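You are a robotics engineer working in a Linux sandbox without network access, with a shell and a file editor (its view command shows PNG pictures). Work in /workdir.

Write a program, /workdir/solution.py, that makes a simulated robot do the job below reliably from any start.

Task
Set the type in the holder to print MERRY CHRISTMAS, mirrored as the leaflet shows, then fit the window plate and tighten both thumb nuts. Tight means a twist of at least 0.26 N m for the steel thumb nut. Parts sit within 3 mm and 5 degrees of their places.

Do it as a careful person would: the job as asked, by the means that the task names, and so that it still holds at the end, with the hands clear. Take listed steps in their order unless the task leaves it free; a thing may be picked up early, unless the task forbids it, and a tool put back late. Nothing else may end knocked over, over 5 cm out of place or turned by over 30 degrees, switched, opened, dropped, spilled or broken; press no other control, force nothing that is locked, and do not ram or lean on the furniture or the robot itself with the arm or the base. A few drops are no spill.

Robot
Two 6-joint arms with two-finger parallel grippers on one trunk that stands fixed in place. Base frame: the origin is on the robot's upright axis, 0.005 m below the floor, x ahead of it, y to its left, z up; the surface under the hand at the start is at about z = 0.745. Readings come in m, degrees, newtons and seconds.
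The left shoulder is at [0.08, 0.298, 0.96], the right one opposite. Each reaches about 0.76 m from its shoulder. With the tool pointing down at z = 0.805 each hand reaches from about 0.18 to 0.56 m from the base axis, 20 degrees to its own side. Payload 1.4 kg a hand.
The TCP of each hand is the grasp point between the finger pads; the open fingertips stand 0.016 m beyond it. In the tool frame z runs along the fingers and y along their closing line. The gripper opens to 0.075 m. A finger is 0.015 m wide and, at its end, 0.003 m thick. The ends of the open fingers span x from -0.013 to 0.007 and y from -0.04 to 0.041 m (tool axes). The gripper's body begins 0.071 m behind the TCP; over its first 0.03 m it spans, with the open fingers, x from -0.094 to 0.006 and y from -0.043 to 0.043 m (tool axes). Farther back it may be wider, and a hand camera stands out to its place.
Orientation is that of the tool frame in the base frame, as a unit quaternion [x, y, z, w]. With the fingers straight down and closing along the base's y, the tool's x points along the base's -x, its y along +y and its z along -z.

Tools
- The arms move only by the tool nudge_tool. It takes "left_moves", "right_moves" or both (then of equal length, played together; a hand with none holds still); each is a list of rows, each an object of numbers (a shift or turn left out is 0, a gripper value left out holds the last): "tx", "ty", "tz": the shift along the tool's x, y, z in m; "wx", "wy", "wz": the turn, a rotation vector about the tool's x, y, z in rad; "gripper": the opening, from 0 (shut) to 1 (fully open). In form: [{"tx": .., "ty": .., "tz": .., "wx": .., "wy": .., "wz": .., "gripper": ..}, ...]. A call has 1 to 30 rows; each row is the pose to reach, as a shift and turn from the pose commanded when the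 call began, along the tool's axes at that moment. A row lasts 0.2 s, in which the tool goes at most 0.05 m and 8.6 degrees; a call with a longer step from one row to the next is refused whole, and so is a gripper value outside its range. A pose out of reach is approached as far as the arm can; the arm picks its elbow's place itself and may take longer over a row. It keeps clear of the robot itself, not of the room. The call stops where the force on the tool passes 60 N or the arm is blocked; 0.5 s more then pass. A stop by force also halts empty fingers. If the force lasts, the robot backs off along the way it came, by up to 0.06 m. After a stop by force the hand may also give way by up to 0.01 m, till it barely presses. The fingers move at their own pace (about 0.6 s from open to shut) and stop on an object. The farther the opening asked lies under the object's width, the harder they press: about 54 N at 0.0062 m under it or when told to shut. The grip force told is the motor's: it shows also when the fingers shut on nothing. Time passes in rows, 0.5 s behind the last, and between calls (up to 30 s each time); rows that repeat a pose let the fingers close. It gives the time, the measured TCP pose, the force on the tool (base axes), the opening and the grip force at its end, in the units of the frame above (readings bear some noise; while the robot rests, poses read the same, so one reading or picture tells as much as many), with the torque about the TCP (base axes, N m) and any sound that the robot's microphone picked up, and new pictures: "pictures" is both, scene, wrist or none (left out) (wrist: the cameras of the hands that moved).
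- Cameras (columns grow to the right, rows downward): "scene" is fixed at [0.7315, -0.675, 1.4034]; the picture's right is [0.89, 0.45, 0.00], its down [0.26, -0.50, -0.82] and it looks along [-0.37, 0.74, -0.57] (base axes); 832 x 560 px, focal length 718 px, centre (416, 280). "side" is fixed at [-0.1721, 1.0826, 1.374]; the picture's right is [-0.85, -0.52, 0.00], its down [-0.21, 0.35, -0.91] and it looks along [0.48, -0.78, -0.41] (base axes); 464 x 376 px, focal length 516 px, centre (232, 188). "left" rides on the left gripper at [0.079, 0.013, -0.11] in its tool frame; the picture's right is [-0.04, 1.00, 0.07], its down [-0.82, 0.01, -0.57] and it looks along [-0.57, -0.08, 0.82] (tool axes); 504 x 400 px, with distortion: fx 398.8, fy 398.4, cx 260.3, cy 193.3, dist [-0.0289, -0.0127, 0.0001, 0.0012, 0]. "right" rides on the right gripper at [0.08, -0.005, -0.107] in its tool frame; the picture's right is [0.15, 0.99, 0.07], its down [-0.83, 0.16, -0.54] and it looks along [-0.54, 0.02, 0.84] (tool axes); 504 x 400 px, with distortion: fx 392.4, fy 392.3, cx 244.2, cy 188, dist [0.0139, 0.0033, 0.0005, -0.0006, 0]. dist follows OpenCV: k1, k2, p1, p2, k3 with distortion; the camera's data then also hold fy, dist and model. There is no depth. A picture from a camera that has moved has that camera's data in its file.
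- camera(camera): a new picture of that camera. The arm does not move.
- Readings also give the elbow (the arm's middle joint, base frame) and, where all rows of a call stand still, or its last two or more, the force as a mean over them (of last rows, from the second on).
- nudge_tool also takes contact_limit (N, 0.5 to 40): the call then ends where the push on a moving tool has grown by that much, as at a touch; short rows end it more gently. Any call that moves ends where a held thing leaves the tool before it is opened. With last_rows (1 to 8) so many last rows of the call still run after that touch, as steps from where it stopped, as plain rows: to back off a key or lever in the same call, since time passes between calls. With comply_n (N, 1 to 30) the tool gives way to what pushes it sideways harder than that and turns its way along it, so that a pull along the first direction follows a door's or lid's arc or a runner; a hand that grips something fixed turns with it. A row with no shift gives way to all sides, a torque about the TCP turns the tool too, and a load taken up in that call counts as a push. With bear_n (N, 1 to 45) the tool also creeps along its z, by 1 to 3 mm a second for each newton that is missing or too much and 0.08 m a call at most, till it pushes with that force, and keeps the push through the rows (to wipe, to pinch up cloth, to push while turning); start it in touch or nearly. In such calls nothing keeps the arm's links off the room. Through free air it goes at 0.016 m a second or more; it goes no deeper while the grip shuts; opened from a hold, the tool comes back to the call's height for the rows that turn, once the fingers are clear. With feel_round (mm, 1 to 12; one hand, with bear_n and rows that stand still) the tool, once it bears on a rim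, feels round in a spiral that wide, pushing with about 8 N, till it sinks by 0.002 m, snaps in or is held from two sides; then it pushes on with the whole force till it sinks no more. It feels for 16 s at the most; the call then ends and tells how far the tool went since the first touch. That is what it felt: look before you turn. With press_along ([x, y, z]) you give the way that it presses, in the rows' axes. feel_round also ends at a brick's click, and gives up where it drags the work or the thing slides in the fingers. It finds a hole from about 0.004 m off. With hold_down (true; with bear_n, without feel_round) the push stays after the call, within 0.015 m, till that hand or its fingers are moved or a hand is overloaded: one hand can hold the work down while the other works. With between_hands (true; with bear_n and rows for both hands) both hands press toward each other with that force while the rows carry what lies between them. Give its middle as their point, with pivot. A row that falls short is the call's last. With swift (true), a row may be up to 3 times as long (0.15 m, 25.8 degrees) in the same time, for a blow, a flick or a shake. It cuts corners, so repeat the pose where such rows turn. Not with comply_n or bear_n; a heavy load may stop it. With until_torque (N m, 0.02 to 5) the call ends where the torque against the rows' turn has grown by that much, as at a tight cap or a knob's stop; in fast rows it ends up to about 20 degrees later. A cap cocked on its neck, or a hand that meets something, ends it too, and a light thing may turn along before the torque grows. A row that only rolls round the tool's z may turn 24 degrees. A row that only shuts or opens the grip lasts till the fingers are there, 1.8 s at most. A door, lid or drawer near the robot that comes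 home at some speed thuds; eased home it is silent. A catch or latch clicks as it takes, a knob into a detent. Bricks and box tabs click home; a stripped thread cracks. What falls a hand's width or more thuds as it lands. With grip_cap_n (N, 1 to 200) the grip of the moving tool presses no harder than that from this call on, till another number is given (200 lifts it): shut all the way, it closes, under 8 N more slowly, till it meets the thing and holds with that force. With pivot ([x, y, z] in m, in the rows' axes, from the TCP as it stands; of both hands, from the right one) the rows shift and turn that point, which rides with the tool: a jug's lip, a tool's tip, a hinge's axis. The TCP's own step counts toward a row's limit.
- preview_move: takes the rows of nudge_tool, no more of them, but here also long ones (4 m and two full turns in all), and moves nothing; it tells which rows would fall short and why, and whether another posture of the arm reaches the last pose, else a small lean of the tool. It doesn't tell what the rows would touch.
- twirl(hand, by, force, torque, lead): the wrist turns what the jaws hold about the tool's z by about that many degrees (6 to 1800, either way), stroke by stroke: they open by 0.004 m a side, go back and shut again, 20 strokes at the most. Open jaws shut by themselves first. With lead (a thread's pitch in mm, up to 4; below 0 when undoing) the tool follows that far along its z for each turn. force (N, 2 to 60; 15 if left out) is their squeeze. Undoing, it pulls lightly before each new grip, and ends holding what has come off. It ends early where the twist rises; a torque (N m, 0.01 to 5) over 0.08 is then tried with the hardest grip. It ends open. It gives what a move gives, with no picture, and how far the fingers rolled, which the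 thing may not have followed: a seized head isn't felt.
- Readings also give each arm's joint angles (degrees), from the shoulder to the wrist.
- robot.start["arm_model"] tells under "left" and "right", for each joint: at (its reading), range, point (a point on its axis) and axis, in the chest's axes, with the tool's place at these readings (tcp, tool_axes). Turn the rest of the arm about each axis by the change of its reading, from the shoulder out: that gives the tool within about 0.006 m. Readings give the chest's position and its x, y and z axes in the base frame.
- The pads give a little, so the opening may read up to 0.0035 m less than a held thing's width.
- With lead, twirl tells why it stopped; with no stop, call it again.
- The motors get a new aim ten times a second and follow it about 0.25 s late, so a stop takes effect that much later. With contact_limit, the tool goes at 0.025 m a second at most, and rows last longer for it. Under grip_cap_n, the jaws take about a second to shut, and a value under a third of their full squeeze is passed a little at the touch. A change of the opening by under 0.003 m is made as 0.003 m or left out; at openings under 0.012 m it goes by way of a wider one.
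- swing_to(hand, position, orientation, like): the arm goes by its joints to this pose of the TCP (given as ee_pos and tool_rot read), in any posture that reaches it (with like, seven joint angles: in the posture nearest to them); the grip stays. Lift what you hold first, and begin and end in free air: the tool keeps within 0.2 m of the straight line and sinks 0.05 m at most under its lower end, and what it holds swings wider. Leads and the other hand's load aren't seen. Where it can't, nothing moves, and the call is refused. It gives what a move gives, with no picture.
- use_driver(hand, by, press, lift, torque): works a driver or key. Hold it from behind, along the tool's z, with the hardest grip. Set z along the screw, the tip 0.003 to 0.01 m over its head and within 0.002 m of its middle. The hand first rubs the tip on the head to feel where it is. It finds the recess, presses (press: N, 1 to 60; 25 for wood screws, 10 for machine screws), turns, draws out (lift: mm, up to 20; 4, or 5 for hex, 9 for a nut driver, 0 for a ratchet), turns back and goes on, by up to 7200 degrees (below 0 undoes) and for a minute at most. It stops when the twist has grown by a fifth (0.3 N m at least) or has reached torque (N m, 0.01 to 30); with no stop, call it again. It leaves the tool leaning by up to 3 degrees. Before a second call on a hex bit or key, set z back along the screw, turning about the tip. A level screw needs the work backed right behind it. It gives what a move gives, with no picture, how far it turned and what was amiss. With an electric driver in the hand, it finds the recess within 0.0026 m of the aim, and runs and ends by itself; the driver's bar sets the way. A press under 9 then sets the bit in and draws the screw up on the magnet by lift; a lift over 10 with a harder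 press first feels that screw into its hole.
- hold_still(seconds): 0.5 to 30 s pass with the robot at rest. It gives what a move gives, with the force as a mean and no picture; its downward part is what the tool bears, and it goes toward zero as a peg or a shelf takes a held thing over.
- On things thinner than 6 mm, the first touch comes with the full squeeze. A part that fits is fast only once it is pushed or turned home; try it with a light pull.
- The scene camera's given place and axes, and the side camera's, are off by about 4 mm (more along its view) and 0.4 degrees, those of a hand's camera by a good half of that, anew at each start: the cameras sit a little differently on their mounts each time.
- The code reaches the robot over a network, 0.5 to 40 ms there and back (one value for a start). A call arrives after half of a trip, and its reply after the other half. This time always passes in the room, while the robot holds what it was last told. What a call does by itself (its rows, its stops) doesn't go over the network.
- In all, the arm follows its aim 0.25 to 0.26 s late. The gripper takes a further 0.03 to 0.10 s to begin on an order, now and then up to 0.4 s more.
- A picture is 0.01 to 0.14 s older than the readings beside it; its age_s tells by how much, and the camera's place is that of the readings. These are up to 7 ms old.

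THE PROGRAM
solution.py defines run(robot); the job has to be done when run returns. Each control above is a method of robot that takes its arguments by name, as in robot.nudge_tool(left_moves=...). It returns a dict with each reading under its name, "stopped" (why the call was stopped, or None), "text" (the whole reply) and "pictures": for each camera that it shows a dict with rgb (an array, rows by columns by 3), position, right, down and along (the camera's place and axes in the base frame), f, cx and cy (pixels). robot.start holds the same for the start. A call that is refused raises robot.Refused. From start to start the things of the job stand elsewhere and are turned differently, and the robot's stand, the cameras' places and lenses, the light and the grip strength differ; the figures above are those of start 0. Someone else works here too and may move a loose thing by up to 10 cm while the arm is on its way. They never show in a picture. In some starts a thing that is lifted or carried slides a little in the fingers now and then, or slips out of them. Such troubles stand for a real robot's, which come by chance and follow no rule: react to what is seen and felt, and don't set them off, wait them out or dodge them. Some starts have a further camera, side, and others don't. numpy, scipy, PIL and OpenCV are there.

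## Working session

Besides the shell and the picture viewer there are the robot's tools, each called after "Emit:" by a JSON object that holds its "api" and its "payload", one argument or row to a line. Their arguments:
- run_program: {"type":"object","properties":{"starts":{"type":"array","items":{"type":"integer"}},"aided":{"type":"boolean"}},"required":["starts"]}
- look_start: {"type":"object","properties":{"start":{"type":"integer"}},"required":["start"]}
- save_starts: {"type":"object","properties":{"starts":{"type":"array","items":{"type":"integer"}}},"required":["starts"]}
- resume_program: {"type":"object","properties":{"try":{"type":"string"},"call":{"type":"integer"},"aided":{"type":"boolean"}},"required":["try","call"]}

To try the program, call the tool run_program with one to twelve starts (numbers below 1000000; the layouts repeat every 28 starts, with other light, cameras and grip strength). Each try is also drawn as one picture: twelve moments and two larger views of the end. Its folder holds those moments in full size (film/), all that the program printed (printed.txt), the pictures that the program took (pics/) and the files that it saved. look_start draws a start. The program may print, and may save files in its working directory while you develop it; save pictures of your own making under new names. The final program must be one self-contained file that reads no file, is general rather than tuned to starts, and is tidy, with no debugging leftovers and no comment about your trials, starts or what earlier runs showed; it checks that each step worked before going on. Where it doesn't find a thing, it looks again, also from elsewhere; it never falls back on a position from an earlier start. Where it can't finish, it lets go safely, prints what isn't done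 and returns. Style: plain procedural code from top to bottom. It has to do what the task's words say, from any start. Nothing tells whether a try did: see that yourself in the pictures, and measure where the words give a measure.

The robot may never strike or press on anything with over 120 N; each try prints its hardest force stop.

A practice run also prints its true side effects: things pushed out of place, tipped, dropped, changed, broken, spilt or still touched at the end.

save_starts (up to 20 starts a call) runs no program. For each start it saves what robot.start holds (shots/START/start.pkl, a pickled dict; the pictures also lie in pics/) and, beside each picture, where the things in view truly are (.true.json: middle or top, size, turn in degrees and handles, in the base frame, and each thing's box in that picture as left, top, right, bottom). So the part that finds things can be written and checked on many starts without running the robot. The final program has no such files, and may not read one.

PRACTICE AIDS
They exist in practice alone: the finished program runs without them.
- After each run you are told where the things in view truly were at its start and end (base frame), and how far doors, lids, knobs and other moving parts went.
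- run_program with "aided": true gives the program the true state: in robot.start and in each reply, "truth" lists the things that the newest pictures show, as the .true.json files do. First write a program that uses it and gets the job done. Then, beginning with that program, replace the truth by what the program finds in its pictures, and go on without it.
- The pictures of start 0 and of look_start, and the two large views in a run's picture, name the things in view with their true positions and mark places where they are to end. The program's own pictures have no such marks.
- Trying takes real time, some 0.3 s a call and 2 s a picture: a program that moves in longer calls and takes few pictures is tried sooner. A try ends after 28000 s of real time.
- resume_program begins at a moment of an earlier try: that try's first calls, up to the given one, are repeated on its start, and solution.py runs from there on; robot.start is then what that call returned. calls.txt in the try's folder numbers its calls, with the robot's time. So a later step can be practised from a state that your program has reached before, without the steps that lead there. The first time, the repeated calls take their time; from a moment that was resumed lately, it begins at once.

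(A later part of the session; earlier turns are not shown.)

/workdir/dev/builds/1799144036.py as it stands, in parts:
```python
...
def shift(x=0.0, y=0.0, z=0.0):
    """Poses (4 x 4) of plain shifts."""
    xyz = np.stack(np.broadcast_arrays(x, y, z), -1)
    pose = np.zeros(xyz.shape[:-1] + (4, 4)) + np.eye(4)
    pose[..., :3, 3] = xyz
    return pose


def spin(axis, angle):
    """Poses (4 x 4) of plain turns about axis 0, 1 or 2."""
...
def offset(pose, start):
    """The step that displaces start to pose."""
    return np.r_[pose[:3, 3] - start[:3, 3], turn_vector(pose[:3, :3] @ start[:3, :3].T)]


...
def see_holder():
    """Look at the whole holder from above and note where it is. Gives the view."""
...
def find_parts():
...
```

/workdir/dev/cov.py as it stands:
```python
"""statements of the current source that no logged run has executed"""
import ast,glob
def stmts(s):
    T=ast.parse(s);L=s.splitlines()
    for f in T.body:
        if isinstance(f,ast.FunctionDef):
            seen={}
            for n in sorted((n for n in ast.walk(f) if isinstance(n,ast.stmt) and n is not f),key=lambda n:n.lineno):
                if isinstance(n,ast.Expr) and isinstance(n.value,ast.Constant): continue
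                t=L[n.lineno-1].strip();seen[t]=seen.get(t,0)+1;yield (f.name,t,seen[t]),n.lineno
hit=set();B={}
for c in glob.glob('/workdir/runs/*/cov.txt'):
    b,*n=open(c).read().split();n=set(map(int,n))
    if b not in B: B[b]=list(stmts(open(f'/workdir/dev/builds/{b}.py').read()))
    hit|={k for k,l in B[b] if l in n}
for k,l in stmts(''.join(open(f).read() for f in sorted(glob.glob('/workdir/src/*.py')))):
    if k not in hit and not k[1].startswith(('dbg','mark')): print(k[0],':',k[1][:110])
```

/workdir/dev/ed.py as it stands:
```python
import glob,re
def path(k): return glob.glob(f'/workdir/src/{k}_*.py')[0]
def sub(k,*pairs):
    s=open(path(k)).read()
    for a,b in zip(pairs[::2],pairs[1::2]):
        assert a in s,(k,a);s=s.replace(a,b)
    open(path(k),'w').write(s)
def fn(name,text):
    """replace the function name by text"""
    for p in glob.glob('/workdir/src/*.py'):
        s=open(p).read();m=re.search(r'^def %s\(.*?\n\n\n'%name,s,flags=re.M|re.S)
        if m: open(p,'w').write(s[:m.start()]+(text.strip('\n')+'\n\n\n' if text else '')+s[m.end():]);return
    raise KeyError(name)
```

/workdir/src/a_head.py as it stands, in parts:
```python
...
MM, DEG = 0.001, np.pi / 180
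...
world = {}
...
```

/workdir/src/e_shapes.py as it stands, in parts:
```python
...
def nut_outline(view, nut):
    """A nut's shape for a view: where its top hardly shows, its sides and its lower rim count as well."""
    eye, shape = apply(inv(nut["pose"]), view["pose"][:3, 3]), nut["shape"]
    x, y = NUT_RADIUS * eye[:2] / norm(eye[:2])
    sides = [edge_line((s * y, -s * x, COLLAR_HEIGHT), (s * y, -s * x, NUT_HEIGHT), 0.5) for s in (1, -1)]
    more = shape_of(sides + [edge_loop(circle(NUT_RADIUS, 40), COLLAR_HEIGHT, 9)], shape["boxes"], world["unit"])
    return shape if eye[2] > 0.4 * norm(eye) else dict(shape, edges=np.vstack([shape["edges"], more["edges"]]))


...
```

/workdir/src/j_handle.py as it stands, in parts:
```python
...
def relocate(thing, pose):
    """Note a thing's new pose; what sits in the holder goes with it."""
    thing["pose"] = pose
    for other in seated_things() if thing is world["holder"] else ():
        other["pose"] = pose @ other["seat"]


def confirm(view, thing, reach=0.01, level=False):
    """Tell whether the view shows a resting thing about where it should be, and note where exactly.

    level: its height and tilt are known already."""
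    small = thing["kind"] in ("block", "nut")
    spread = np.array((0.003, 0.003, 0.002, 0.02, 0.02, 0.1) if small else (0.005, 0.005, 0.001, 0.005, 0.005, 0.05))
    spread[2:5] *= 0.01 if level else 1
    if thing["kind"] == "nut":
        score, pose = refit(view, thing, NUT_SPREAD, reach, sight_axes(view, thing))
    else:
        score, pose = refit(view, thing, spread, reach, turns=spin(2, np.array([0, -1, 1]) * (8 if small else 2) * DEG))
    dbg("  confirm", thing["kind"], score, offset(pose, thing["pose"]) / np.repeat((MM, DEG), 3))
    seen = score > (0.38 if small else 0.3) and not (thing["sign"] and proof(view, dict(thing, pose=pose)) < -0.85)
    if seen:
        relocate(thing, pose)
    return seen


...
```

View /workdir/v/a.jpg

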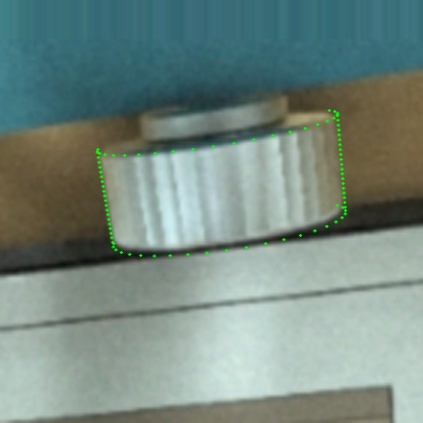

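```bash
cd /workdir/dev; python - <<'E'
from ed import *
sub('e','eye[2] > 0.4 * norm(eye)','eye[2] > 0.27 * norm(eye)')
sub('j','''    seen = score > (0.38 if small else 0.3) and not''','''    least = {"block": 0.38, "nut": 0.34}.get(thing["kind"], 0.3)
    seen = score > least and not''')
E
python cov.py | cut -c1-170; cat r2.py r3.py
```

```text
finger_points : points = []
finger_points : for depth in np.r_[0:32:4, 34:91:8] * MM:
finger_points : flare = np.interp(depth, (0, 0.03, 0.05, 0.06, 0.066), (0.0055, 0.033, 0.054, 0.072, 0.094))
finger_points : thickness = np.interp(depth, (0, 0.028, 0.07), (0.002, 0.007, 0.022))
finger_points : points += [(x, y, TIP[2] - depth) for x in np.linspace(-flare, 0.006, 4 + int(flare / 0.011))
finger_points : return np.array(points)
take_readings : arm["q"] = arm["links"] = q + slope.T @ np.linalg.solve(slope @ slope.T + 0.01 * np.eye(3), miss)
step_to : target = np.clip(np.where(moving, links, start), *JOINT_RANGE)
travel : arm.update(links=arm["q"] + PLAY * np.tanh((path[-1] - path[0]) / (5 * DEG)), drag=0.6 * arm["drag"])
nut_outline : eye, shape = apply(inv(nut["pose"]), view["pose"][:3, 3]), nut["shape"]
nut_outline : x, y = NUT_RADIUS * eye[:2] / norm(eye[:2])
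nut_outline : sides = [edge_line((s * y, -s * x, COLLAR_HEIGHT), (s * y, -s * x, NUT_HEIGHT), 0.5) for s in (1, -1)]
nut_outline : more = shape_of(sides + [edge_loop(circle(NUT_RADIUS, 40), COLLAR_HEIGHT, 9)], shape["boxes"], world["unit"])
nut_outline : return shape if eye[2] > 0.27 * norm(eye) else dict(shape, edges=np.vstack([shape["edges"], more["edges"]]))
sight_holder : return None
find_holder : break
find_holder : break
find_holder : raise Unfinished("the type holder was not found")
best_resting : shape, slopes = thing_of(kind, None)["shape"], slopes_at(place)
largest_oblong : raise Unfinished("the mat was not found")
is_new : hole = dict(thing["shape"], edges=thing["shape"]["edges"][thing["shape"]["edges"][:, 8] > 0])
is_new : shown = max(merits([view], hole, thing["pose"], square_shifts(0.004, 0.0005)).max() for view in views)
is_new : return leaflet_room(middle) > 0.004 and shown > 0.68
close_views : return []
carrying_grips : pose, unit, nut, grips = thing["pose"], world["unit"], thing["kind"] == "nut", []
carrying_grips : shorts, slants = ((-0.003, 0), [0]) if nut else ((-0.003, 0, 0.003, 0.006), (0, -16 * DEG, 16 * DEG))
carrying_grips : leans += itertools.product(np.array([46, 49, 52, 54, 56, 57]) * DEG, shorts, slants)
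carrying_grips : if nut:
carrying_grips : if nut:
carrying_grips : point, back = apply(pose, (0, 0, 0.0055 + 0.004 * abs(np.sin(pitch)))), short - 0.003 * np.sin(pitch)
carrying_grips : up, back = (0, 1.6 * short) if is_lying(thing) else (max(short, 0), short)
carrying_grips : ahead, askew = np.cross(closing, UP), abs(closing @ (pose[:3, 2] if nut else UP))
refit : shape = nut_outline(view, thing) if thing["kind"] == "nut" else whole_shape(thing)
refit : pose, covers = thing["pose"], covers_for(thing)
see_held : return None
confirm : least = {"block": 0.38, "nut": 0.34}.get(thing["kind"], 0.3)
confirm : seen = score > least and not (thing["sign"] and proof(view, dict(thing, pose=pose)) < -0.85)
close_on : if distance_out(thing) > 0.65:
close_on : grip(hand, 0, 6)
put_down : return False
put_down : if goal[2, 2] > 0.9 or thing["kind"] == "nut":
make_ready : points = hand_places(freer["hand"], thing["pose"] @ freer["grip"], freer["width"] + GAPE)
make_ready : for other in others:
make_ready : move = box_distances(points, other).min() < 0.006 and plan_ready(other)
make_ready : if move and move["cost"] < cost:
make_ready : thing, plan, cost = other, move, move["cost"]
slide_holder : raise Unfinished("the holder is out of reach")
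see_holder : if reach:
see_holder : place = holder["pose"][:2, 3]
see_holder : views = views_of_area(np.maximum(place - reach, (0.2, -0.5)), place + reach)[:5]
see_holder : poses = holder["pose"] @ spin(2, np.arange(-45, 46, 1.5) * DEG)
see_holder : shape = whole_shape(holder)
see_holder : relocate(holder, search_outline(views, dict(shape, edges=shape["edges"][::4]), poses, reach, 0.002)[0][1])
see_holder : raise Unfinished("the holder was lost from sight")
bring_holder_near : break
bring_holder_near : raise Unfinished("the holder could not be brought within reach")
inspect_type : del block["seat"]
inspect_type : find_again(block)
insert : return False
set_type : continue
set_type : raise Unfinished("not every block could be set")
tab_grips : return [edge_grip(plate, end * STUD_X, 0, (0, -end, 0), pitch * DEG, 34, 0.003) for pitch in (-8, 10, 20, 30)]
lay_plate : return False
ease_plate : holder, plate, unit, end = world["holder"], world["plate"], world["unit"], -SIDE[hand]
ease_plate : hole, far = stud_place(end, 0), hole_miss(OTHER[hand])
ease_plate : aims = [(0.3, 0), (1.8, 0), (0.3, 1.4), (0.3, -1.4), (-1.3, 0), (3.3, 0), (-2.8, 0)]
ease_plate : def at(outward, across, up):
ease_plate : tilt, yaw = np.array([far[2] - up * unit, across * MM - far[1]]) / (2 * hole[0])
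ease_plate : return shift(*hole + [end * outward * MM, across * MM, up * unit]) @ spin(2, yaw) @ spin(1, tilt) @ shift(*-ho
ease_plate : def hover(aim):
ease_plate : rise_to(hand, 26 * unit, hole)
ease_plate : view = see_held(hand)
ease_plate : if view:
ease_plate : confirm(view, holder, 0.006)
ease_plate : if arms[hand]["held"]:
ease_plate : line_up(hand, at(*aim, 24), (0.0005, 0.0012, 1 * DEG, 0.3 * DEG), hole, tries=5, touching=True)
ease_plate : return bool(arms[hand]["held"])
ease_plate : plan = plan_move(plate, tab_grips(plate, end), plate["pose"][None], hands=[hand], ignored=[holder] + seated_th
ease_plate : work_with(hand)
ease_plate : if plan and close_on(plate, plan):
ease_plate : arms[hand]["held"] = plate
ease_plate : for aim in aims if abs(far[1]) < 0.003 else ():
ease_plate : if not hover(aim) or sinks(hand, at(*aim, 11), hole):
ease_plate : break
ease_plate : hover(aims[0])
ease_plate : let_go(hand)
fit_plate : ease_plate(high[count % len(high)])
fit_plate : inspect_type()
fit_plate : continue
fit_plate : find_again(plate)
fit_plate : if plate_is_laid():
fit_plate : inspect_plate()
fit_plate : raise Unfinished("the plate did not go on")
stroke_ends : raise Unfinished("a stud is out of reach")
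start_nut : return False
start_nut : del world["plate"]["seat"]
start_nut : return False
start_nut : return False
start_nut : return False
place_nuts : find_again(nut)
place_nuts : inspect_plate()
place_nuts : fit_plate()
place_nuts : raise Unfinished("the thumb nuts did not go on")
stand_on_plate : return False
screw_down : press(OTHER[hand], 18)
screw_down : return False
nut_is_on : return False
tighten_nuts : find_again(nut_of(hand))
tighten_nuts : raise Unfinished("a thumb nut is not tight")
find_parts : raise Unfinished("the arms could not be calibrated")
clear_hands : set_aside(hand)


def undo_test(signs=(-1,-1,-1,-1)):
    def on_wood(h):
        p=apply(world['holder']['pose'],np.array([-116*SIDE[h],-30,0])*world['unit']);yaw=heading(world['holder']['pose'])+np.pi/2
        travel(h,upright(p+[0,0,0.045],yaw),FULL_OPENING);confirm(look(h),world['holder'],0.014)
        p=apply(world['holder']['pose'],np.array([-116*SIDE[h],-30,0])*world['unit'])
        glide(h,upright(p+[0,0,0.025],yaw),width=0.004);steer(h,upright(p+[0,0,0.02],yaw),(0.001,0.002,1.5*DEG,4*DEG),PADS,tries=3)
        glide(h,upright(p-[0,0,0.003],yaw),0.004);press(h,18)
    def off(h): press(h,0);glide(h,above(tool(h),0.045),0.012)
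    work_with('left');see_holder()
    for h in HANDS:
        work_with(OTHER[h]);on_wood(OTHER[h]);stand_on_plate(h)
        press(h,1);axis=pads_of(h)+[0,0,0.0055];first,last=stroke_ends(h)
        for yaw in (last+150*DEG,last+80*DEG): grasp_nut(h,axis,yaw);axis=centre_on(h,axis)
        z=pads_of(h)[2]
        print('undo',h,*['%.2f'%-press(h,0,0.65*s) for s in signs],'w%.0f dz%.1f'%(arms[h]['width']/MM,(pads_of(h)[2]-z)/MM))
        press(h,0);open_round_nut(h);off(h);off(OTHER[h])
_job=run
def run(robot):
    _job(robot);mark('end')
    if all(nut_of(h) for h in HANDS):
        print([np.round(nut_of(h)['twists'],2).tolist() for h in HANDS])
        undo_test();clear_hands()
def run(robot):
    wake(robot)
    if int(robot.start['left_ee_pos'][0]*1e4)%3==0:
        h='right';q=np.array([-20,60,-66,-60,0,0])*DEG;p=forward(h,q)
        take_readings(robot.swing_to(hand=h,position=p[:3,3].tolist(),orientation=Rotation.from_matrix(p[:3,:3]).as_quat().tolist(),like=[-20,70,0,3.6,40,90,0]));arms[h].update(command=p,aim=q)
        print(arms[h]['q']/DEG);travel(h,rest_pose(h));print(arms[h]['q']/DEG);travel(h,rest_pose(h));print(arms[h]['q']/DEG)
    find_parts();mark('found')
    rad=distance_out
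    hard=lambda:sorted([t for t in likeliest('block')[:16]+likeliest('nut')[:2] if rad(t)>0.64],key=lambda t:(t['kind'],-rad(t)))
    say=lambda:' '.join('%s r%.0f t%.0f;'%(t['sign'] or t['kind'],rad(t)/MM,np.arccos(min(t['pose'][2,2],1))/DEG) for t in hard())
    print(len(things_of('block')),len(things_of('nut')),say());n=0
    while hard() and n<16 and make_ready(hard()): n+=1
    got=sorted(t['sign'] or '?' for t in things_of('block'))
    print(n,'moves, left:',say(),'ALL' if got==sorted(''.join(ROWS)) else ''.join(got),len(things_of('nut')),'failed',len(world['failed']))
```

```bash
cd /workdir; python - <<'E'
s=open('dev/r3.py').read()
a=s.index("    if int(robot");b=s.index("    find_parts()")
s=s[:a]+s[b:]+'''    H=world['holder'];P=H['pose'];relocate(H,shift(-0.05,0.07)@P@spin(2,0.3));see_holder();print('holder again',(offset(H['pose'],P)/np.repeat((MM,DEG),3)).round(1))
'''
open('dev/r3.py','w').write(s)
E
rm /tmp/far2.pkl; python dev/build.py dev/r3.py; python dev/names.py
```

```text
2696 lines
unused globals: []
long lines: 3
```

Emit:
{"api": "run_program", "payload": {
  "starts": [84,90,108,112,114,115,118,136,139,132],
  "aided": true
}}

```text
start 84: the program ran to its end; ended at 449 s after 219 calls; force stops 0; side effects: none; picture: runs/048_start84/film.png
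truly, at the start (base frame, m): wooden type holder middle [0.527, 0.102, 0.771], turned -88.0 degrees; snowflake type block middle [0.42, -0.08, 0.759], turned -87.0 degrees; letter m type block middle [0.528, 0.399, 0.767], turned -105.0 degrees; letter e type block middle [0.722, 0.351, 0.756], turned -107.0 degrees; letter r type block middle [0.44, 0.469, 0.763], turned -25.0 degrees; letter r type block middle [0.518, -0.101, 0.767], turned 28.0 degrees; letter y type block middle [0.417, 0.232, 0.767], turned 169.0 degrees; snowflake type block middle [0.449, 0.024, 0.767], turned -116.0 degrees; letter c type block middle [0.59, -0.167, 0.767], turned -131.0 degrees; letter h type block middle [0.491, -0.065, 0.767], turned -107.0 degrees; letter r type block middle [0.427, 0.077, 0.767], turned 3.0 degrees; letter i type block middle [0.362, 0.049, 0.759], turned 135.0 degrees; letter s type block middle [0.321, 0.115, 0.759], turned 134.0 degrees; letter t type block middle [0.383, -0.128, 0.759], turned -110.0 degrees; letter m type block middle [0.357, 0.361, 0.759], turned -171.0 degrees; letter a type block middle [0.678, -0.041, 0.767], turned 6.0 degrees
truly, at the end (base frame, m): wooden type holder middle [0.527, 0.102, 0.771], turned -88.0 degrees; snowflake type block middle [0.42, -0.08, 0.759], turned -87.0 degrees; letter m type block middle [0.528, 0.399, 0.767], turned -105.0 degrees; letter e type block middle [0.32, -0.039, 0.756], turned 161.0 degrees; letter r type block middle [0.44, 0.469, 0.763], turned -25.0 degrees; letter r type block middle [0.518, -0.101, 0.767], turned 28.0 degrees; letter y type block middle [0.417, 0.232, 0.767], turned 169.0 degrees; snowflake type block middle [0.449, 0.024, 0.767], turned -116.0 degrees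; letter c type block middle [0.59, -0.167, 0.767], turned -131.0 degrees; letter h type block middle [0.491, -0.065, 0.767], turned -107.0 degrees; letter r type block middle [0.427, 0.077, 0.767], turned 3.0 degrees; letter i type block middle [0.362, 0.049, 0.759], turned 135.0 degrees; letter s type block middle [0.321, 0.115, 0.759], turned 134.0 degrees; letter t type block middle [0.383, -0.128, 0.759], turned -110.0 degrees; letter m type block middle [0.357, 0.361, 0.759], turned -171.0 degrees; letter a type block middle [0.321, 0.203, 0.759], turned 60.0 degrees
16 2 A r668 t0; block r661 t99; nut r715 t2;
3 moves, left:  **?ACHIMMRRRSSTY 2 failed 0
holder again [ 0.3 -0.1 -0.4  0.   0.1  0. ]
real 330 cpu 30 MB 256

start 90: the program ran to its end; ended at 403 s after 202 calls; force stops 0; side effects: none; picture: runs/048_start90/film.png
truly, at the start (base frame, m): wooden type holder middle [0.537, -0.063, 0.766], turned -85.0 degrees; snowflake type block middle [0.347, -0.131, 0.754], turned 81.0 degrees; letter m type block middle [0.332, -0.066, 0.754], turned -136.0 degrees; letter e type block middle [0.555, 0.148, 0.762], turned -178.0 degrees; letter r type block middle [0.423, -0.058, 0.762], turned 123.0 degrees; letter r type block middle [0.431, 0.088, 0.762], turned -180.0 degrees; letter y type block middle [0.281, -0.241, 0.754], turned -29.0 degrees; snowflake type block middle [0.404, 0.239, 0.754], turned 158.0 degrees; letter c type block middle [0.478, 0.203, 0.762], turned -21.0 degrees; letter h type block middle [0.605, 0.23, 0.762], turned 78.0 degrees; letter r type block middle [0.591, -0.378, 0.762], turned 53.0 degrees; letter i type block middle [0.392, -0.254, 0.762], turned -74.0 degrees; letter s type block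 middle [0.459, -0.289, 0.762], turned 72.0 degrees; letter t type block middle [0.291, -0.146, 0.754], turned -88.0 degrees; letter m type block middle [0.418, -0.123, 0.762], turned 90.0 degrees; letter a type block middle [0.436, 0.008, 0.762], turned 110.0 degrees
truly, at the end (base frame, m): wooden type holder middle [0.537, -0.063, 0.766], turned -85.0 degrees; snowflake type block middle [0.347, -0.131, 0.754], turned 81.0 degrees; letter m type block middle [0.332, -0.066, 0.754], turned -136.0 degrees; letter e type block middle [0.555, 0.148, 0.762], turned -178.0 degrees; letter r type block middle [0.423, -0.058, 0.762], turned 123.0 degrees; letter r type block middle [0.431, 0.088, 0.762], turned -180.0 degrees; letter y type block middle [0.281, -0.241, 0.754], turned -29.0 degrees; snowflake type block middle [0.404, 0.239, 0.754], turned 158.0 degrees; letter c type block middle [0.478, 0.203, 0.762], turned -21.0 degrees; letter h type block middle [0.605, 0.23, 0.762], turned 78.0 degrees; letter r type block middle [0.591, -0.378, 0.762], turned 53.0 degrees; letter i type block middle [0.392, -0.254, 0.762], turned -74.0 degrees; letter s type block middle [0.459, -0.289, 0.762], turned 72.0 degrees; letter t type block middle [0.291, -0.146, 0.754], turned -88.0 degrees; letter m type block middle [0.418, -0.123, 0.762], turned 90.0 degrees; letter a type block middle [0.436, 0.008, 0.762], turned 110.0 degrees
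16 2 nut r689 t41;
2 moves, left:  ALL 2 failed 1
holder again [-0.3 -0.5  0.5 -0.1  0.1  0. ]
real 292 cpu 27 MB 256

start 108: the program ran to its end; ended at 472 s after 217 calls; force stops 0; side effects: none; picture: runs/048_start108/film.png
truly, at the start (base frame, m): wooden type holder middle [0.517, -0.001, 0.766], turned -97.0 degrees; snowflake type block middle [0.585, 0.161, 0.761], turned -39.0 degrees; letter m type block middle [0.357, 0.083, 0.754], turned 35.0 degrees; letter e type block middle [0.621, -0.291, 0.761], turned 119.0 degrees; letter r type block middle [0.395, 0.05, 0.747], turned 25.0 degrees; letter r type block middle [0.411, -0.379, 0.75], turned -16.0 degrees; letter y type block middle [0.355, -0.355, 0.754], turned -36.0 degrees; snowflake type block middle [0.77, 0.216, 0.761], turned -41.0 degrees; letter c type block middle [0.489, 0.268, 0.761], turned 72.0 degrees; letter h type block middle [0.442, -0.177, 0.761], turned 4.0 degrees; letter r type block middle [0.441, -0.002, 0.761], turned -15.0 degrees; letter i type block middle [0.591, 0.245, 0.761], turned -16.0 degrees; letter s type block middle [0.361, -0.249, 0.761], turned 167.0 degrees; letter t type block middle [0.486, -0.24, 0.761], turned 147.0 degrees; letter m type block middle [0.494, 0.358, 0.754], turned 79.0 degrees; letter a type block middle [0.458, 0.16, 0.761], turned -175.0 degrees
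truly, at the end (base frame, m): wooden type holder middle [0.517, -0.001, 0.766], turned -97.0 degrees; snowflake type block middle [0.585, 0.161, 0.761], turned -39.0 degrees; letter m type block middle [0.357, 0.083, 0.754], turned 35.0 degrees; letter e type block middle [0.621, -0.291, 0.761], turned 119.0 degrees; letter r type block middle [0.395, 0.05, 0.747], turned 25.0 degrees; letter r type block middle [0.411, -0.379, 0.75], turned -16.0 degrees; letter y type block middle [0.355, -0.355, 0.754], turned -36.0 degrees; snowflake type block middle [0.342, -0.09, 0.747], turned 75.0 degrees; letter c type block middle [0.489, 0.268, 0.761], turned 72.0 degrees; letter h type block middle [0.442, -0.177, 0.761], turned 4.0 degrees; letter r type block middle [0.441, -0.002, 0.761], turned -15.0 degrees; letter i type block middle [0.591, 0.245, 0.761], turned -16.0 degrees; letter s type block middle [0.361, -0.249, 0.761], turned 167.0 degrees; letter t type block middle [0.486, -0.24, 0.761], turned 147.0 degrees; letter m type block middle [0.494, 0.358, 0.754], turned 79.0 degrees; letter a type block middle [0.458, 0.16, 0.761], turned -175.0 degrees
16 2 * r709 t0; nut r689 t1;
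2 moves, left:  *???ACEHIMMRSSTY 2 failed 0
holder again [-0.6 -1.1 -0.4 -0.1  0.  -0.2]
real 325 cpu 29 MB 242

start 112: the program ran to its end; ended at 724 s after 336 calls; force stops 0; side effects: none; picture: runs/048_start112/film.png
truly, at the start (base frame, m): wooden type holder middle [0.527, 0.102, 0.771], turned -88.0 degrees; snowflake type block middle [0.42, -0.08, 0.759], turned -87.0 degrees; letter m type block middle [0.528, 0.399, 0.767], turned -105.0 degrees; letter e type block middle [0.696, 0.357, 0.762], turned -103.0 degrees; letter r type block middle [0.44, 0.468, 0.763], turned -25.0 degrees; letter r type block middle [0.518, -0.101, 0.767], turned 28.0 degrees; letter y type block middle [0.417, 0.232, 0.767], turned 169.0 degrees; snowflake type block middle [0.449, 0.024, 0.767], turned -116.0 degrees; letter c type block middle [0.59, -0.167, 0.767], turned -131.0 degrees; letter h type block middle [0.491, -0.065, 0.767], turned -107.0 degrees; letter r type block middle [0.427, 0.077, 0.767], turned 3.0 degrees; letter i type block middle [0.362, 0.049, 0.759], turned 135.0 degrees; letter s type block middle [0.321, 0.115, 0.759], turned 134.0 degrees; letter t type block middle [0.383, -0.128, 0.759], turned -110.0 degrees; letter m type block middle [0.357, 0.361, 0.759], turned -171.0 degrees; letter a type block middle [0.678, -0.041, 0.767], turned 6.0 degrees
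truly, at the end (base frame, m): wooden type holder middle [0.527, 0.102, 0.771], turned -88.0 degrees; snowflake type block middle [0.42, -0.08, 0.759], turned -87.0 degrees; letter m type block middle [0.528, 0.399, 0.767], turned -105.0 degrees; letter e type block middle [0.696, 0.358, 0.762], turned -103.0 degrees; letter r type block middle [0.44, 0.468, 0.763], turned -25.0 degrees; letter r type block middle [0.518, -0.101, 0.767], turned 28.0 degrees; letter y type block middle [0.417, 0.232, 0.767], turned 169.0 degrees; snowflake type block middle [0.449, 0.024, 0.767], turned -116.0 degrees; letter c type block middle [0.385, -0.422, 0.759], turned 160.0 degrees; letter h type block middle [0.491, -0.065, 0.767], turned -107.0 degrees; letter r type block middle [0.427, 0.077, 0.767], turned 3.0 degrees; letter i type block middle [0.362, 0.049, 0.759], turned 135.0 degrees; letter s type block middle [0.321, 0.115, 0.759], turned 134.0 degrees; letter t type block middle [0.383, -0.128, 0.759], turned -110.0 degrees; letter m type block middle [0.357, 0.361, 0.759], turned -171.0 degrees; letter a type block middle [0.323, 0.202, 0.759], turned 59.0 degrees
16 2 A r668 t0; nut r715 t1;
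5 moves, left:  ALL 2 failed 0
holder again [ 1.5 -0.1  0.4  0.   0.1 -0.1]
real 507 cpu 41 MB 282

start 114: the program ran to its end; ended at 557 s after 259 calls; force stops 0; side effects: none; picture: runs/048_start114/film.png
truly, at the start (base frame, m): wooden type holder middle [0.534, 0.074, 0.774], turned -94.0 degrees; snowflake type block middle [0.378, 0.43, 0.762], turned 29.0 degrees; letter m type block middle [0.332, -0.057, 0.762], turned -74.0 degrees; letter e type block middle [0.706, 0.27, 0.755], turned 14.0 degrees; letter r type block middle [0.58, 0.386, 0.769], turned 2.0 degrees; letter r type block middle [0.623, -0.065, 0.769], turned 177.0 degrees; letter y type block middle [0.345, 0.129, 0.762], turned -128.0 degrees; snowflake type block middle [0.347, 0.256, 0.755], turned -125.0 degrees; letter c type block middle [0.45, 0.046, 0.769], turned -168.0 degrees; letter h type block middle [0.337, -0.192, 0.762], turned 52.0 degrees; letter r type block middle [0.373, 0.03, 0.762], turned 76.0 degrees; letter i type block middle [0.362, -0.125, 0.762], turned -155.0 degrees; letter s type block middle [0.362, 0.221, 0.765], turned 91.0 degrees; letter t type block middle [0.565, -0.26, 0.755], turned -31.0 degrees; letter m type block middle [0.313, 0.309, 0.762], turned -30.0 degrees; letter a type block middle [0.42, 0.125, 0.769], turned 173.0 degrees
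truly, at the end (base frame, m): wooden type holder middle [0.534, 0.074, 0.774], turned -94.0 degrees; snowflake type block middle [0.378, 0.43, 0.762], turned 29.0 degrees; letter m type block middle [0.332, -0.057, 0.762], turned -74.0 degrees; letter e type block middle [0.44, -0.162, 0.755], turned -102.0 degrees; letter r type block middle [0.58, 0.386, 0.769], turned 2.0 degrees; letter r type block middle [0.623, -0.065, 0.769], turned 177.0 degrees; letter y type block middle [0.345, 0.129, 0.762], turned -128.0 degrees; snowflake type block middle [0.347, 0.256, 0.755], turned -125.0 degrees; letter c type block middle [0.45, 0.046, 0.769], turned -168.0 degrees; letter h type block middle [0.337, -0.192, 0.762], turned 52.0 degrees; letter r type block middle [0.373, 0.03, 0.762], turned 76.0 degrees; letter i type block middle [0.362, -0.125, 0.762], turned -155.0 degrees; letter s type block middle [0.362, 0.221, 0.765], turned 91.0 degrees; letter t type block middle [0.565, -0.26, 0.755], turned -31.0 degrees; letter m type block middle [0.313, 0.309, 0.762], turned -30.0 degrees; letter a type block middle [0.42, 0.125, 0.769], turned 173.0 degrees
16 2 S r713 t0; block r642 t90; nut r646 t0;
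4 moves, left:  *???ACHIMMRRRSSY 2 failed 1
holder again [ 0.4 -0.6 -1.2 -0.   0.   0. ]
real 389 cpu 32 MB 269

start 115: the program ran to its end; ended at 311 s after 159 calls; force stops 0; side effects: none; picture: runs/048_start115/film.png
truly, at the start (base frame, m): wooden type holder middle [0.517, 0.015, 0.775], turned -79.0 degrees; snowflake type block middle [0.331, 0.006, 0.763], turned 150.0 degrees; letter m type block middle [0.291, -0.235, 0.763], turned 101.0 degrees; letter e type block middle [0.475, -0.31, 0.771], turned -9.0 degrees; letter r type block middle [0.338, -0.142, 0.763], turned 36.0 degrees; letter r type block middle [0.279, -0.161, 0.763], turned -44.0 degrees; letter y type block middle [0.316, -0.076, 0.763], turned 131.0 degrees; snowflake type block middle [0.478, 0.24, 0.771], turned 172.0 degrees; letter c type block middle [0.416, 0.003, 0.771], turned 31.0 degrees; letter h type block middle [0.306, 0.084, 0.763], turned -167.0 degrees; letter r type block middle [0.414, 0.271, 0.771], turned 32.0 degrees; letter i type block middle [0.411, 0.312, 0.771], turned 93.0 degrees; letter s type block middle [0.405, 0.044, 0.771], turned 176.0 degrees; letter t type block middle [0.629, 0.231, 0.771], turned -18.0 degrees; letter m type block middle [0.359, 0.182, 0.771], turned 102.0 degrees; letter a type block middle [0.661, -0.253, 0.771], turned 14.0 degrees
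truly, at the end (base frame, m): wooden type holder middle [0.517, 0.015, 0.775], turned -79.0 degrees; snowflake type block middle [0.331, 0.006, 0.763], turned 150.0 degrees; letter m type block middle [0.291, -0.235, 0.763], turned 101.0 degrees; letter e type block middle [0.475, -0.31, 0.771], turned -9.0 degrees; letter r type block middle [0.338, -0.142, 0.763], turned 36.0 degrees; letter r type block middle [0.279, -0.161, 0.763], turned -44.0 degrees; letter y type block middle [0.316, -0.076, 0.763], turned 131.0 degrees; snowflake type block middle [0.478, 0.24, 0.771], turned 172.0 degrees; letter c type block middle [0.416, 0.003, 0.771], turned 31.0 degrees; letter h type block middle [0.306, 0.084, 0.763], turned -167.0 degrees; letter r type block middle [0.414, 0.271, 0.771], turned 32.0 degrees; letter i type block middle [0.411, 0.312, 0.771], turned 93.0 degrees; letter s type block middle [0.405, 0.044, 0.771], turned 176.0 degrees; letter t type block middle [0.629, 0.231, 0.771], turned -18.0 degrees; letter m type block middle [0.359, 0.182, 0.771], turned 102.0 degrees; letter a type block middle [0.661, -0.253, 0.771], turned 14.0 degrees
16 2 block r708 t90;
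1 moves, left:  **?ACEHIMMRRRSTY 2 failed 0
holder again [ 0.6 -1.  -0.1 -0.  -0.   0.1]
real 237 cpu 21 MB 251

start 118: the program ran to its end; ended at 363 s after 174 calls; force stops 0; side effects: none; picture: runs/048_start118/film.png
truly, at the start (base frame, m): wooden type holder middle [0.537, -0.063, 0.766], turned -85.0 degrees; snowflake type block middle [0.347, -0.131, 0.754], turned 81.0 degrees; letter m type block middle [0.332, -0.066, 0.754], turned -136.0 degrees; letter e type block middle [0.555, 0.148, 0.762], turned -178.0 degrees; letter r type block middle [0.423, -0.058, 0.762], turned 123.0 degrees; letter r type block middle [0.431, 0.088, 0.762], turned -180.0 degrees; letter y type block middle [0.281, -0.241, 0.754], turned -29.0 degrees; snowflake type block middle [0.412, 0.237, 0.753], turned 176.0 degrees; letter c type block middle [0.478, 0.203, 0.762], turned -21.0 degrees; letter h type block middle [0.605, 0.23, 0.762], turned 78.0 degrees; letter r type block middle [0.591, -0.378, 0.762], turned 53.0 degrees; letter i type block middle [0.392, -0.254, 0.762], turned -74.0 degrees; letter s type block middle [0.459, -0.289, 0.762], turned 72.0 degrees; letter t type block middle [0.291, -0.146, 0.754], turned -88.0 degrees; letter m type block middle [0.418, -0.123, 0.762], turned 90.0 degrees; letter a type block middle [0.436, 0.008, 0.762], turned 110.0 degrees
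truly, at the end (base frame, m): wooden type holder middle [0.537, -0.063, 0.766], turned -85.0 degrees; snowflake type block middle [0.347, -0.131, 0.754], turned 81.0 degrees; letter m type block middle [0.332, -0.066, 0.754], turned -136.0 degrees; letter e type block middle [0.555, 0.148, 0.762], turned -178.0 degrees; letter r type block middle [0.423, -0.058, 0.762], turned 123.0 degrees; letter r type block middle [0.431, 0.088, 0.762], turned -180.0 degrees; letter y type block middle [0.281, -0.241, 0.754], turned -29.0 degrees; snowflake type block middle [0.412, 0.237, 0.753], turned 176.0 degrees; letter c type block middle [0.478, 0.203, 0.762], turned -21.0 degrees; letter h type block middle [0.605, 0.23, 0.762], turned 78.0 degrees; letter r type block middle [0.591, -0.378, 0.762], turned 53.0 degrees; letter i type block middle [0.392, -0.254, 0.762], turned -74.0 degrees; letter s type block middle [0.459, -0.289, 0.762], turned 72.0 degrees; letter t type block middle [0.291, -0.146, 0.754], turned -88.0 degrees; letter m type block middle [0.418, -0.123, 0.762], turned 90.0 degrees; letter a type block middle [0.436, 0.008, 0.762], turned 110.0 degrees
16 2 nut r685 t42;
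1 moves, left:  *?ACEHIMMRRRSSTY 2 failed 0
holder again [0.2 0.7 0.4 0.1 0.  0.2]
real 261 cpu 26 MB 251

start 136: the program ran to its end; ended at 442 s after 209 calls; force stops 0; side effects: none; picture: runs/048_start136/film.png
truly, at the start (base frame, m): wooden type holder middle [0.517, -0.001, 0.766], turned -97.0 degrees; snowflake type block middle [0.585, 0.161, 0.761], turned -39.0 degrees; letter m type block middle [0.357, 0.083, 0.754], turned 35.0 degrees; letter e type block middle [0.621, -0.291, 0.761], turned 119.0 degrees; letter r type block middle [0.384, 0.045, 0.747], turned 7.0 degrees; letter r type block middle [0.406, -0.38, 0.75], turned -25.0 degrees; letter y type block middle [0.355, -0.355, 0.754], turned -36.0 degrees; snowflake type block middle [0.77, 0.216, 0.761], turned -41.0 degrees; letter c type block middle [0.489, 0.268, 0.761], turned 72.0 degrees; letter h type block middle [0.442, -0.177, 0.761], turned 4.0 degrees; letter r type block middle [0.441, -0.002, 0.761], turned -15.0 degrees; letter i type block middle [0.591, 0.245, 0.761], turned -16.0 degrees; letter s type block middle [0.361, -0.249, 0.761], turned 167.0 degrees; letter t type block middle [0.486, -0.24, 0.761], turned 147.0 degrees; letter m type block middle [0.494, 0.358, 0.754], turned 79.0 degrees; letter a type block middle [0.458, 0.16, 0.761], turned -175.0 degrees
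truly, at the end (base frame, m): wooden type holder middle [0.517, -0.001, 0.766], turned -97.0 degrees; snowflake type block middle [0.585, 0.161, 0.761], turned -39.0 degrees; letter m type block middle [0.357, 0.083, 0.754], turned 35.0 degrees; letter e type block middle [0.621, -0.291, 0.761], turned 119.0 degrees; letter r type block middle [0.384, 0.045, 0.747], turned 7.0 degrees; letter r type block middle [0.406, -0.38, 0.75], turned -25.0 degrees; letter y type block middle [0.355, -0.355, 0.754], turned -36.0 degrees; snowflake type block middle [0.326, -0.142, 0.747], turned 97.0 degrees; letter c type block middle [0.489, 0.268, 0.761], turned 72.0 degrees; letter h type block middle [0.442, -0.177, 0.761], turned 4.0 degrees; letter r type block middle [0.442, -0.002, 0.761], turned -15.0 degrees; letter i type block middle [0.591, 0.245, 0.761], turned -16.0 degrees; letter s type block middle [0.361, -0.249, 0.761], turned 167.0 degrees; letter t type block middle [0.486, -0.24, 0.761], turned 147.0 degrees; letter m type block middle [0.494, 0.358, 0.754], turned 79.0 degrees; letter a type block middle [0.458, 0.16, 0.761], turned -175.0 degrees
16 2 * r711 t0; nut r691 t1;
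2 moves, left:  *???ACEHIMMRSSTY 2 failed 0
holder again [-0.8 -2.3 -0.5 -0.   0.  -0.4]
real 307 cpu 25 MB 274

start 139: the program ran to its end; ended at 731 s after 341 calls; force stops 0; side effects: none; picture: runs/048_start139/film.png
truly, at the start (base frame, m): wooden type holder middle [0.495, 0.003, 0.759], turned -93.0 degrees; snowflake type block middle [0.297, 0.107, 0.747], turned 123.0 degrees; letter m type block middle [0.398, 0.048, 0.754], turned 64.0 degrees; letter e type block middle [0.392, -0.296, 0.754], turned -88.0 degrees; letter r type block middle [0.403, -0.243, 0.754], turned 104.0 degrees; letter r type block middle [0.307, 0.049, 0.747], turned 19.0 degrees; letter y type block middle [0.317, -0.116, 0.747], turned -63.0 degrees; snowflake type block middle [0.422, 0.014, 0.754], turned 102.0 degrees; letter c type block middle [0.402, 0.187, 0.754], turned 114.0 degrees; letter h type block middle [0.562, -0.3, 0.754], turned -171.0 degrees; letter r type block middle [0.251, 0.037, 0.747], turned -28.0 degrees; letter i type block middle [0.211, -0.083, 0.747], turned -152.0 degrees; letter s type block middle [0.469, 0.178, 0.754], turned 139.0 degrees; letter t type block middle [0.592, 0.316, 0.754], turned 89.0 degrees; letter m type block middle [0.576, 0.158, 0.754], turned 88.0 degrees; letter a type block middle [0.403, 0.102, 0.754], turned -96.0 degrees
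truly, at the end (base frame, m): wooden type holder middle [0.495, 0.003, 0.759], turned -93.0 degrees; snowflake type block middle [0.297, 0.107, 0.747], turned 123.0 degrees; letter m type block middle [0.398, 0.048, 0.754], turned 64.0 degrees; letter e type block middle [0.392, -0.296, 0.754], turned -88.0 degrees; letter r type block middle [0.403, -0.243, 0.754], turned 104.0 degrees; letter r type block middle [0.307, 0.049, 0.747], turned 19.0 degrees; letter y type block middle [0.317, -0.116, 0.747], turned -63.0 degrees; snowflake type block middle [0.422, 0.014, 0.754], turned 102.0 degrees; letter c type block middle [0.402, 0.187, 0.754], turned 114.0 degrees; letter h type block middle [0.562, -0.3, 0.754], turned -171.0 degrees; letter r type block middle [0.251, 0.037, 0.747], turned -28.0 degrees; letter i type block middle [0.211, -0.083, 0.747], turned -152.0 degrees; letter s type block middle [0.469, 0.178, 0.754], turned 139.0 degrees; letter t type block middle [0.592, 0.316, 0.754], turned 89.0 degrees; letter m type block middle [0.576, 0.158, 0.754], turned 88.0 degrees; letter a type block middle [0.403, 0.102, 0.754], turned -96.0 degrees
15 2 
0 moves, left:  **?ACEHMMRRRSTY 2 failed 0
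holder again [-0.6 -0.8  0.2 -0.   0.  -0.3]
real 485 cpu 39 MB 368

start 132: the program ran to its end; ended at 518 s after 246 calls; force stops 0; side effects: none; picture: runs/048_start132/film.png
truly, at the start (base frame, m): wooden type holder middle [0.566, -0.152, 0.77], turned -98.0 degrees; snowflake type block middle [0.417, 0.021, 0.752], turned -1.0 degrees; letter m type block middle [0.417, -0.267, 0.761], turned -119.0 degrees; letter e type block middle [0.672, 0.092, 0.766], turned -110.0 degrees; letter r type block middle [0.36, 0.149, 0.758], turned 80.0 degrees; letter r type block middle [0.399, -0.491, 0.758], turned -139.0 degrees; letter y type block middle [0.535, -0.338, 0.766], turned -153.0 degrees; snowflake type block middle [0.44, 0.152, 0.758], turned -95.0 degrees; letter c type block middle [0.462, -0.095, 0.766], turned 103.0 degrees; letter h type block middle [0.479, -0.389, 0.766], turned 5.0 degrees; letter r type block middle [0.534, 0.163, 0.766], turned 158.0 degrees; letter i type block middle [0.349, -0.143, 0.758], turned 148.0 degrees; letter s type block middle [0.394, -0.038, 0.758], turned 163.0 degrees; letter t type block middle [0.392, -0.203, 0.758], turned 23.0 degrees; letter m type block middle [0.657, -0.426, 0.766], turned -169.0 degrees; letter a type block middle [0.745, 0.128, 0.766], turned 34.0 degrees
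truly, at the end (base frame, m): wooden type holder middle [0.566, -0.152, 0.77], turned -98.0 degrees; snowflake type block middle [0.417, 0.021, 0.752], turned -1.0 degrees; letter m type block middle [0.417, -0.267, 0.761], turned -119.0 degrees; letter e type block middle [0.342, 0.061, 0.758], turned -139.0 degrees; letter r type block middle [0.36, 0.149, 0.758], turned 80.0 degrees; letter r type block middle [0.399, -0.491, 0.758], turned -139.0 degrees; letter y type block middle [0.535, -0.338, 0.766], turned -153.0 degrees; snowflake type block middle [0.44, 0.152, 0.758], turned -95.0 degrees; letter c type block middle [0.462, -0.095, 0.766], turned 103.0 degrees; letter h type block middle [0.479, -0.389, 0.766], turned 5.0 degrees; letter r type block middle [0.534, 0.163, 0.766], turned 158.0 degrees; letter i type block middle [0.349, -0.143, 0.758], turned 148.0 degrees; letter s type block middle [0.394, -0.038, 0.758], turned 163.0 degrees; letter t type block middle [0.392, -0.203, 0.758], turned 23.0 degrees; letter m type block middle [0.657, -0.426, 0.766], turned -169.0 degrees; letter a type block middle [0.397, 0.298, 0.758], turned 49.0 degrees
16 2 A r702 t0; E r646 t0; nut r730 t0;
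4 moves, left:  *?ACEHIMMRRRSSTY 2 failed 1
holder again [ 1.6  1.7  0.1  0.1 -0.   0. ]
real 373 cpu 28 MB 255
```

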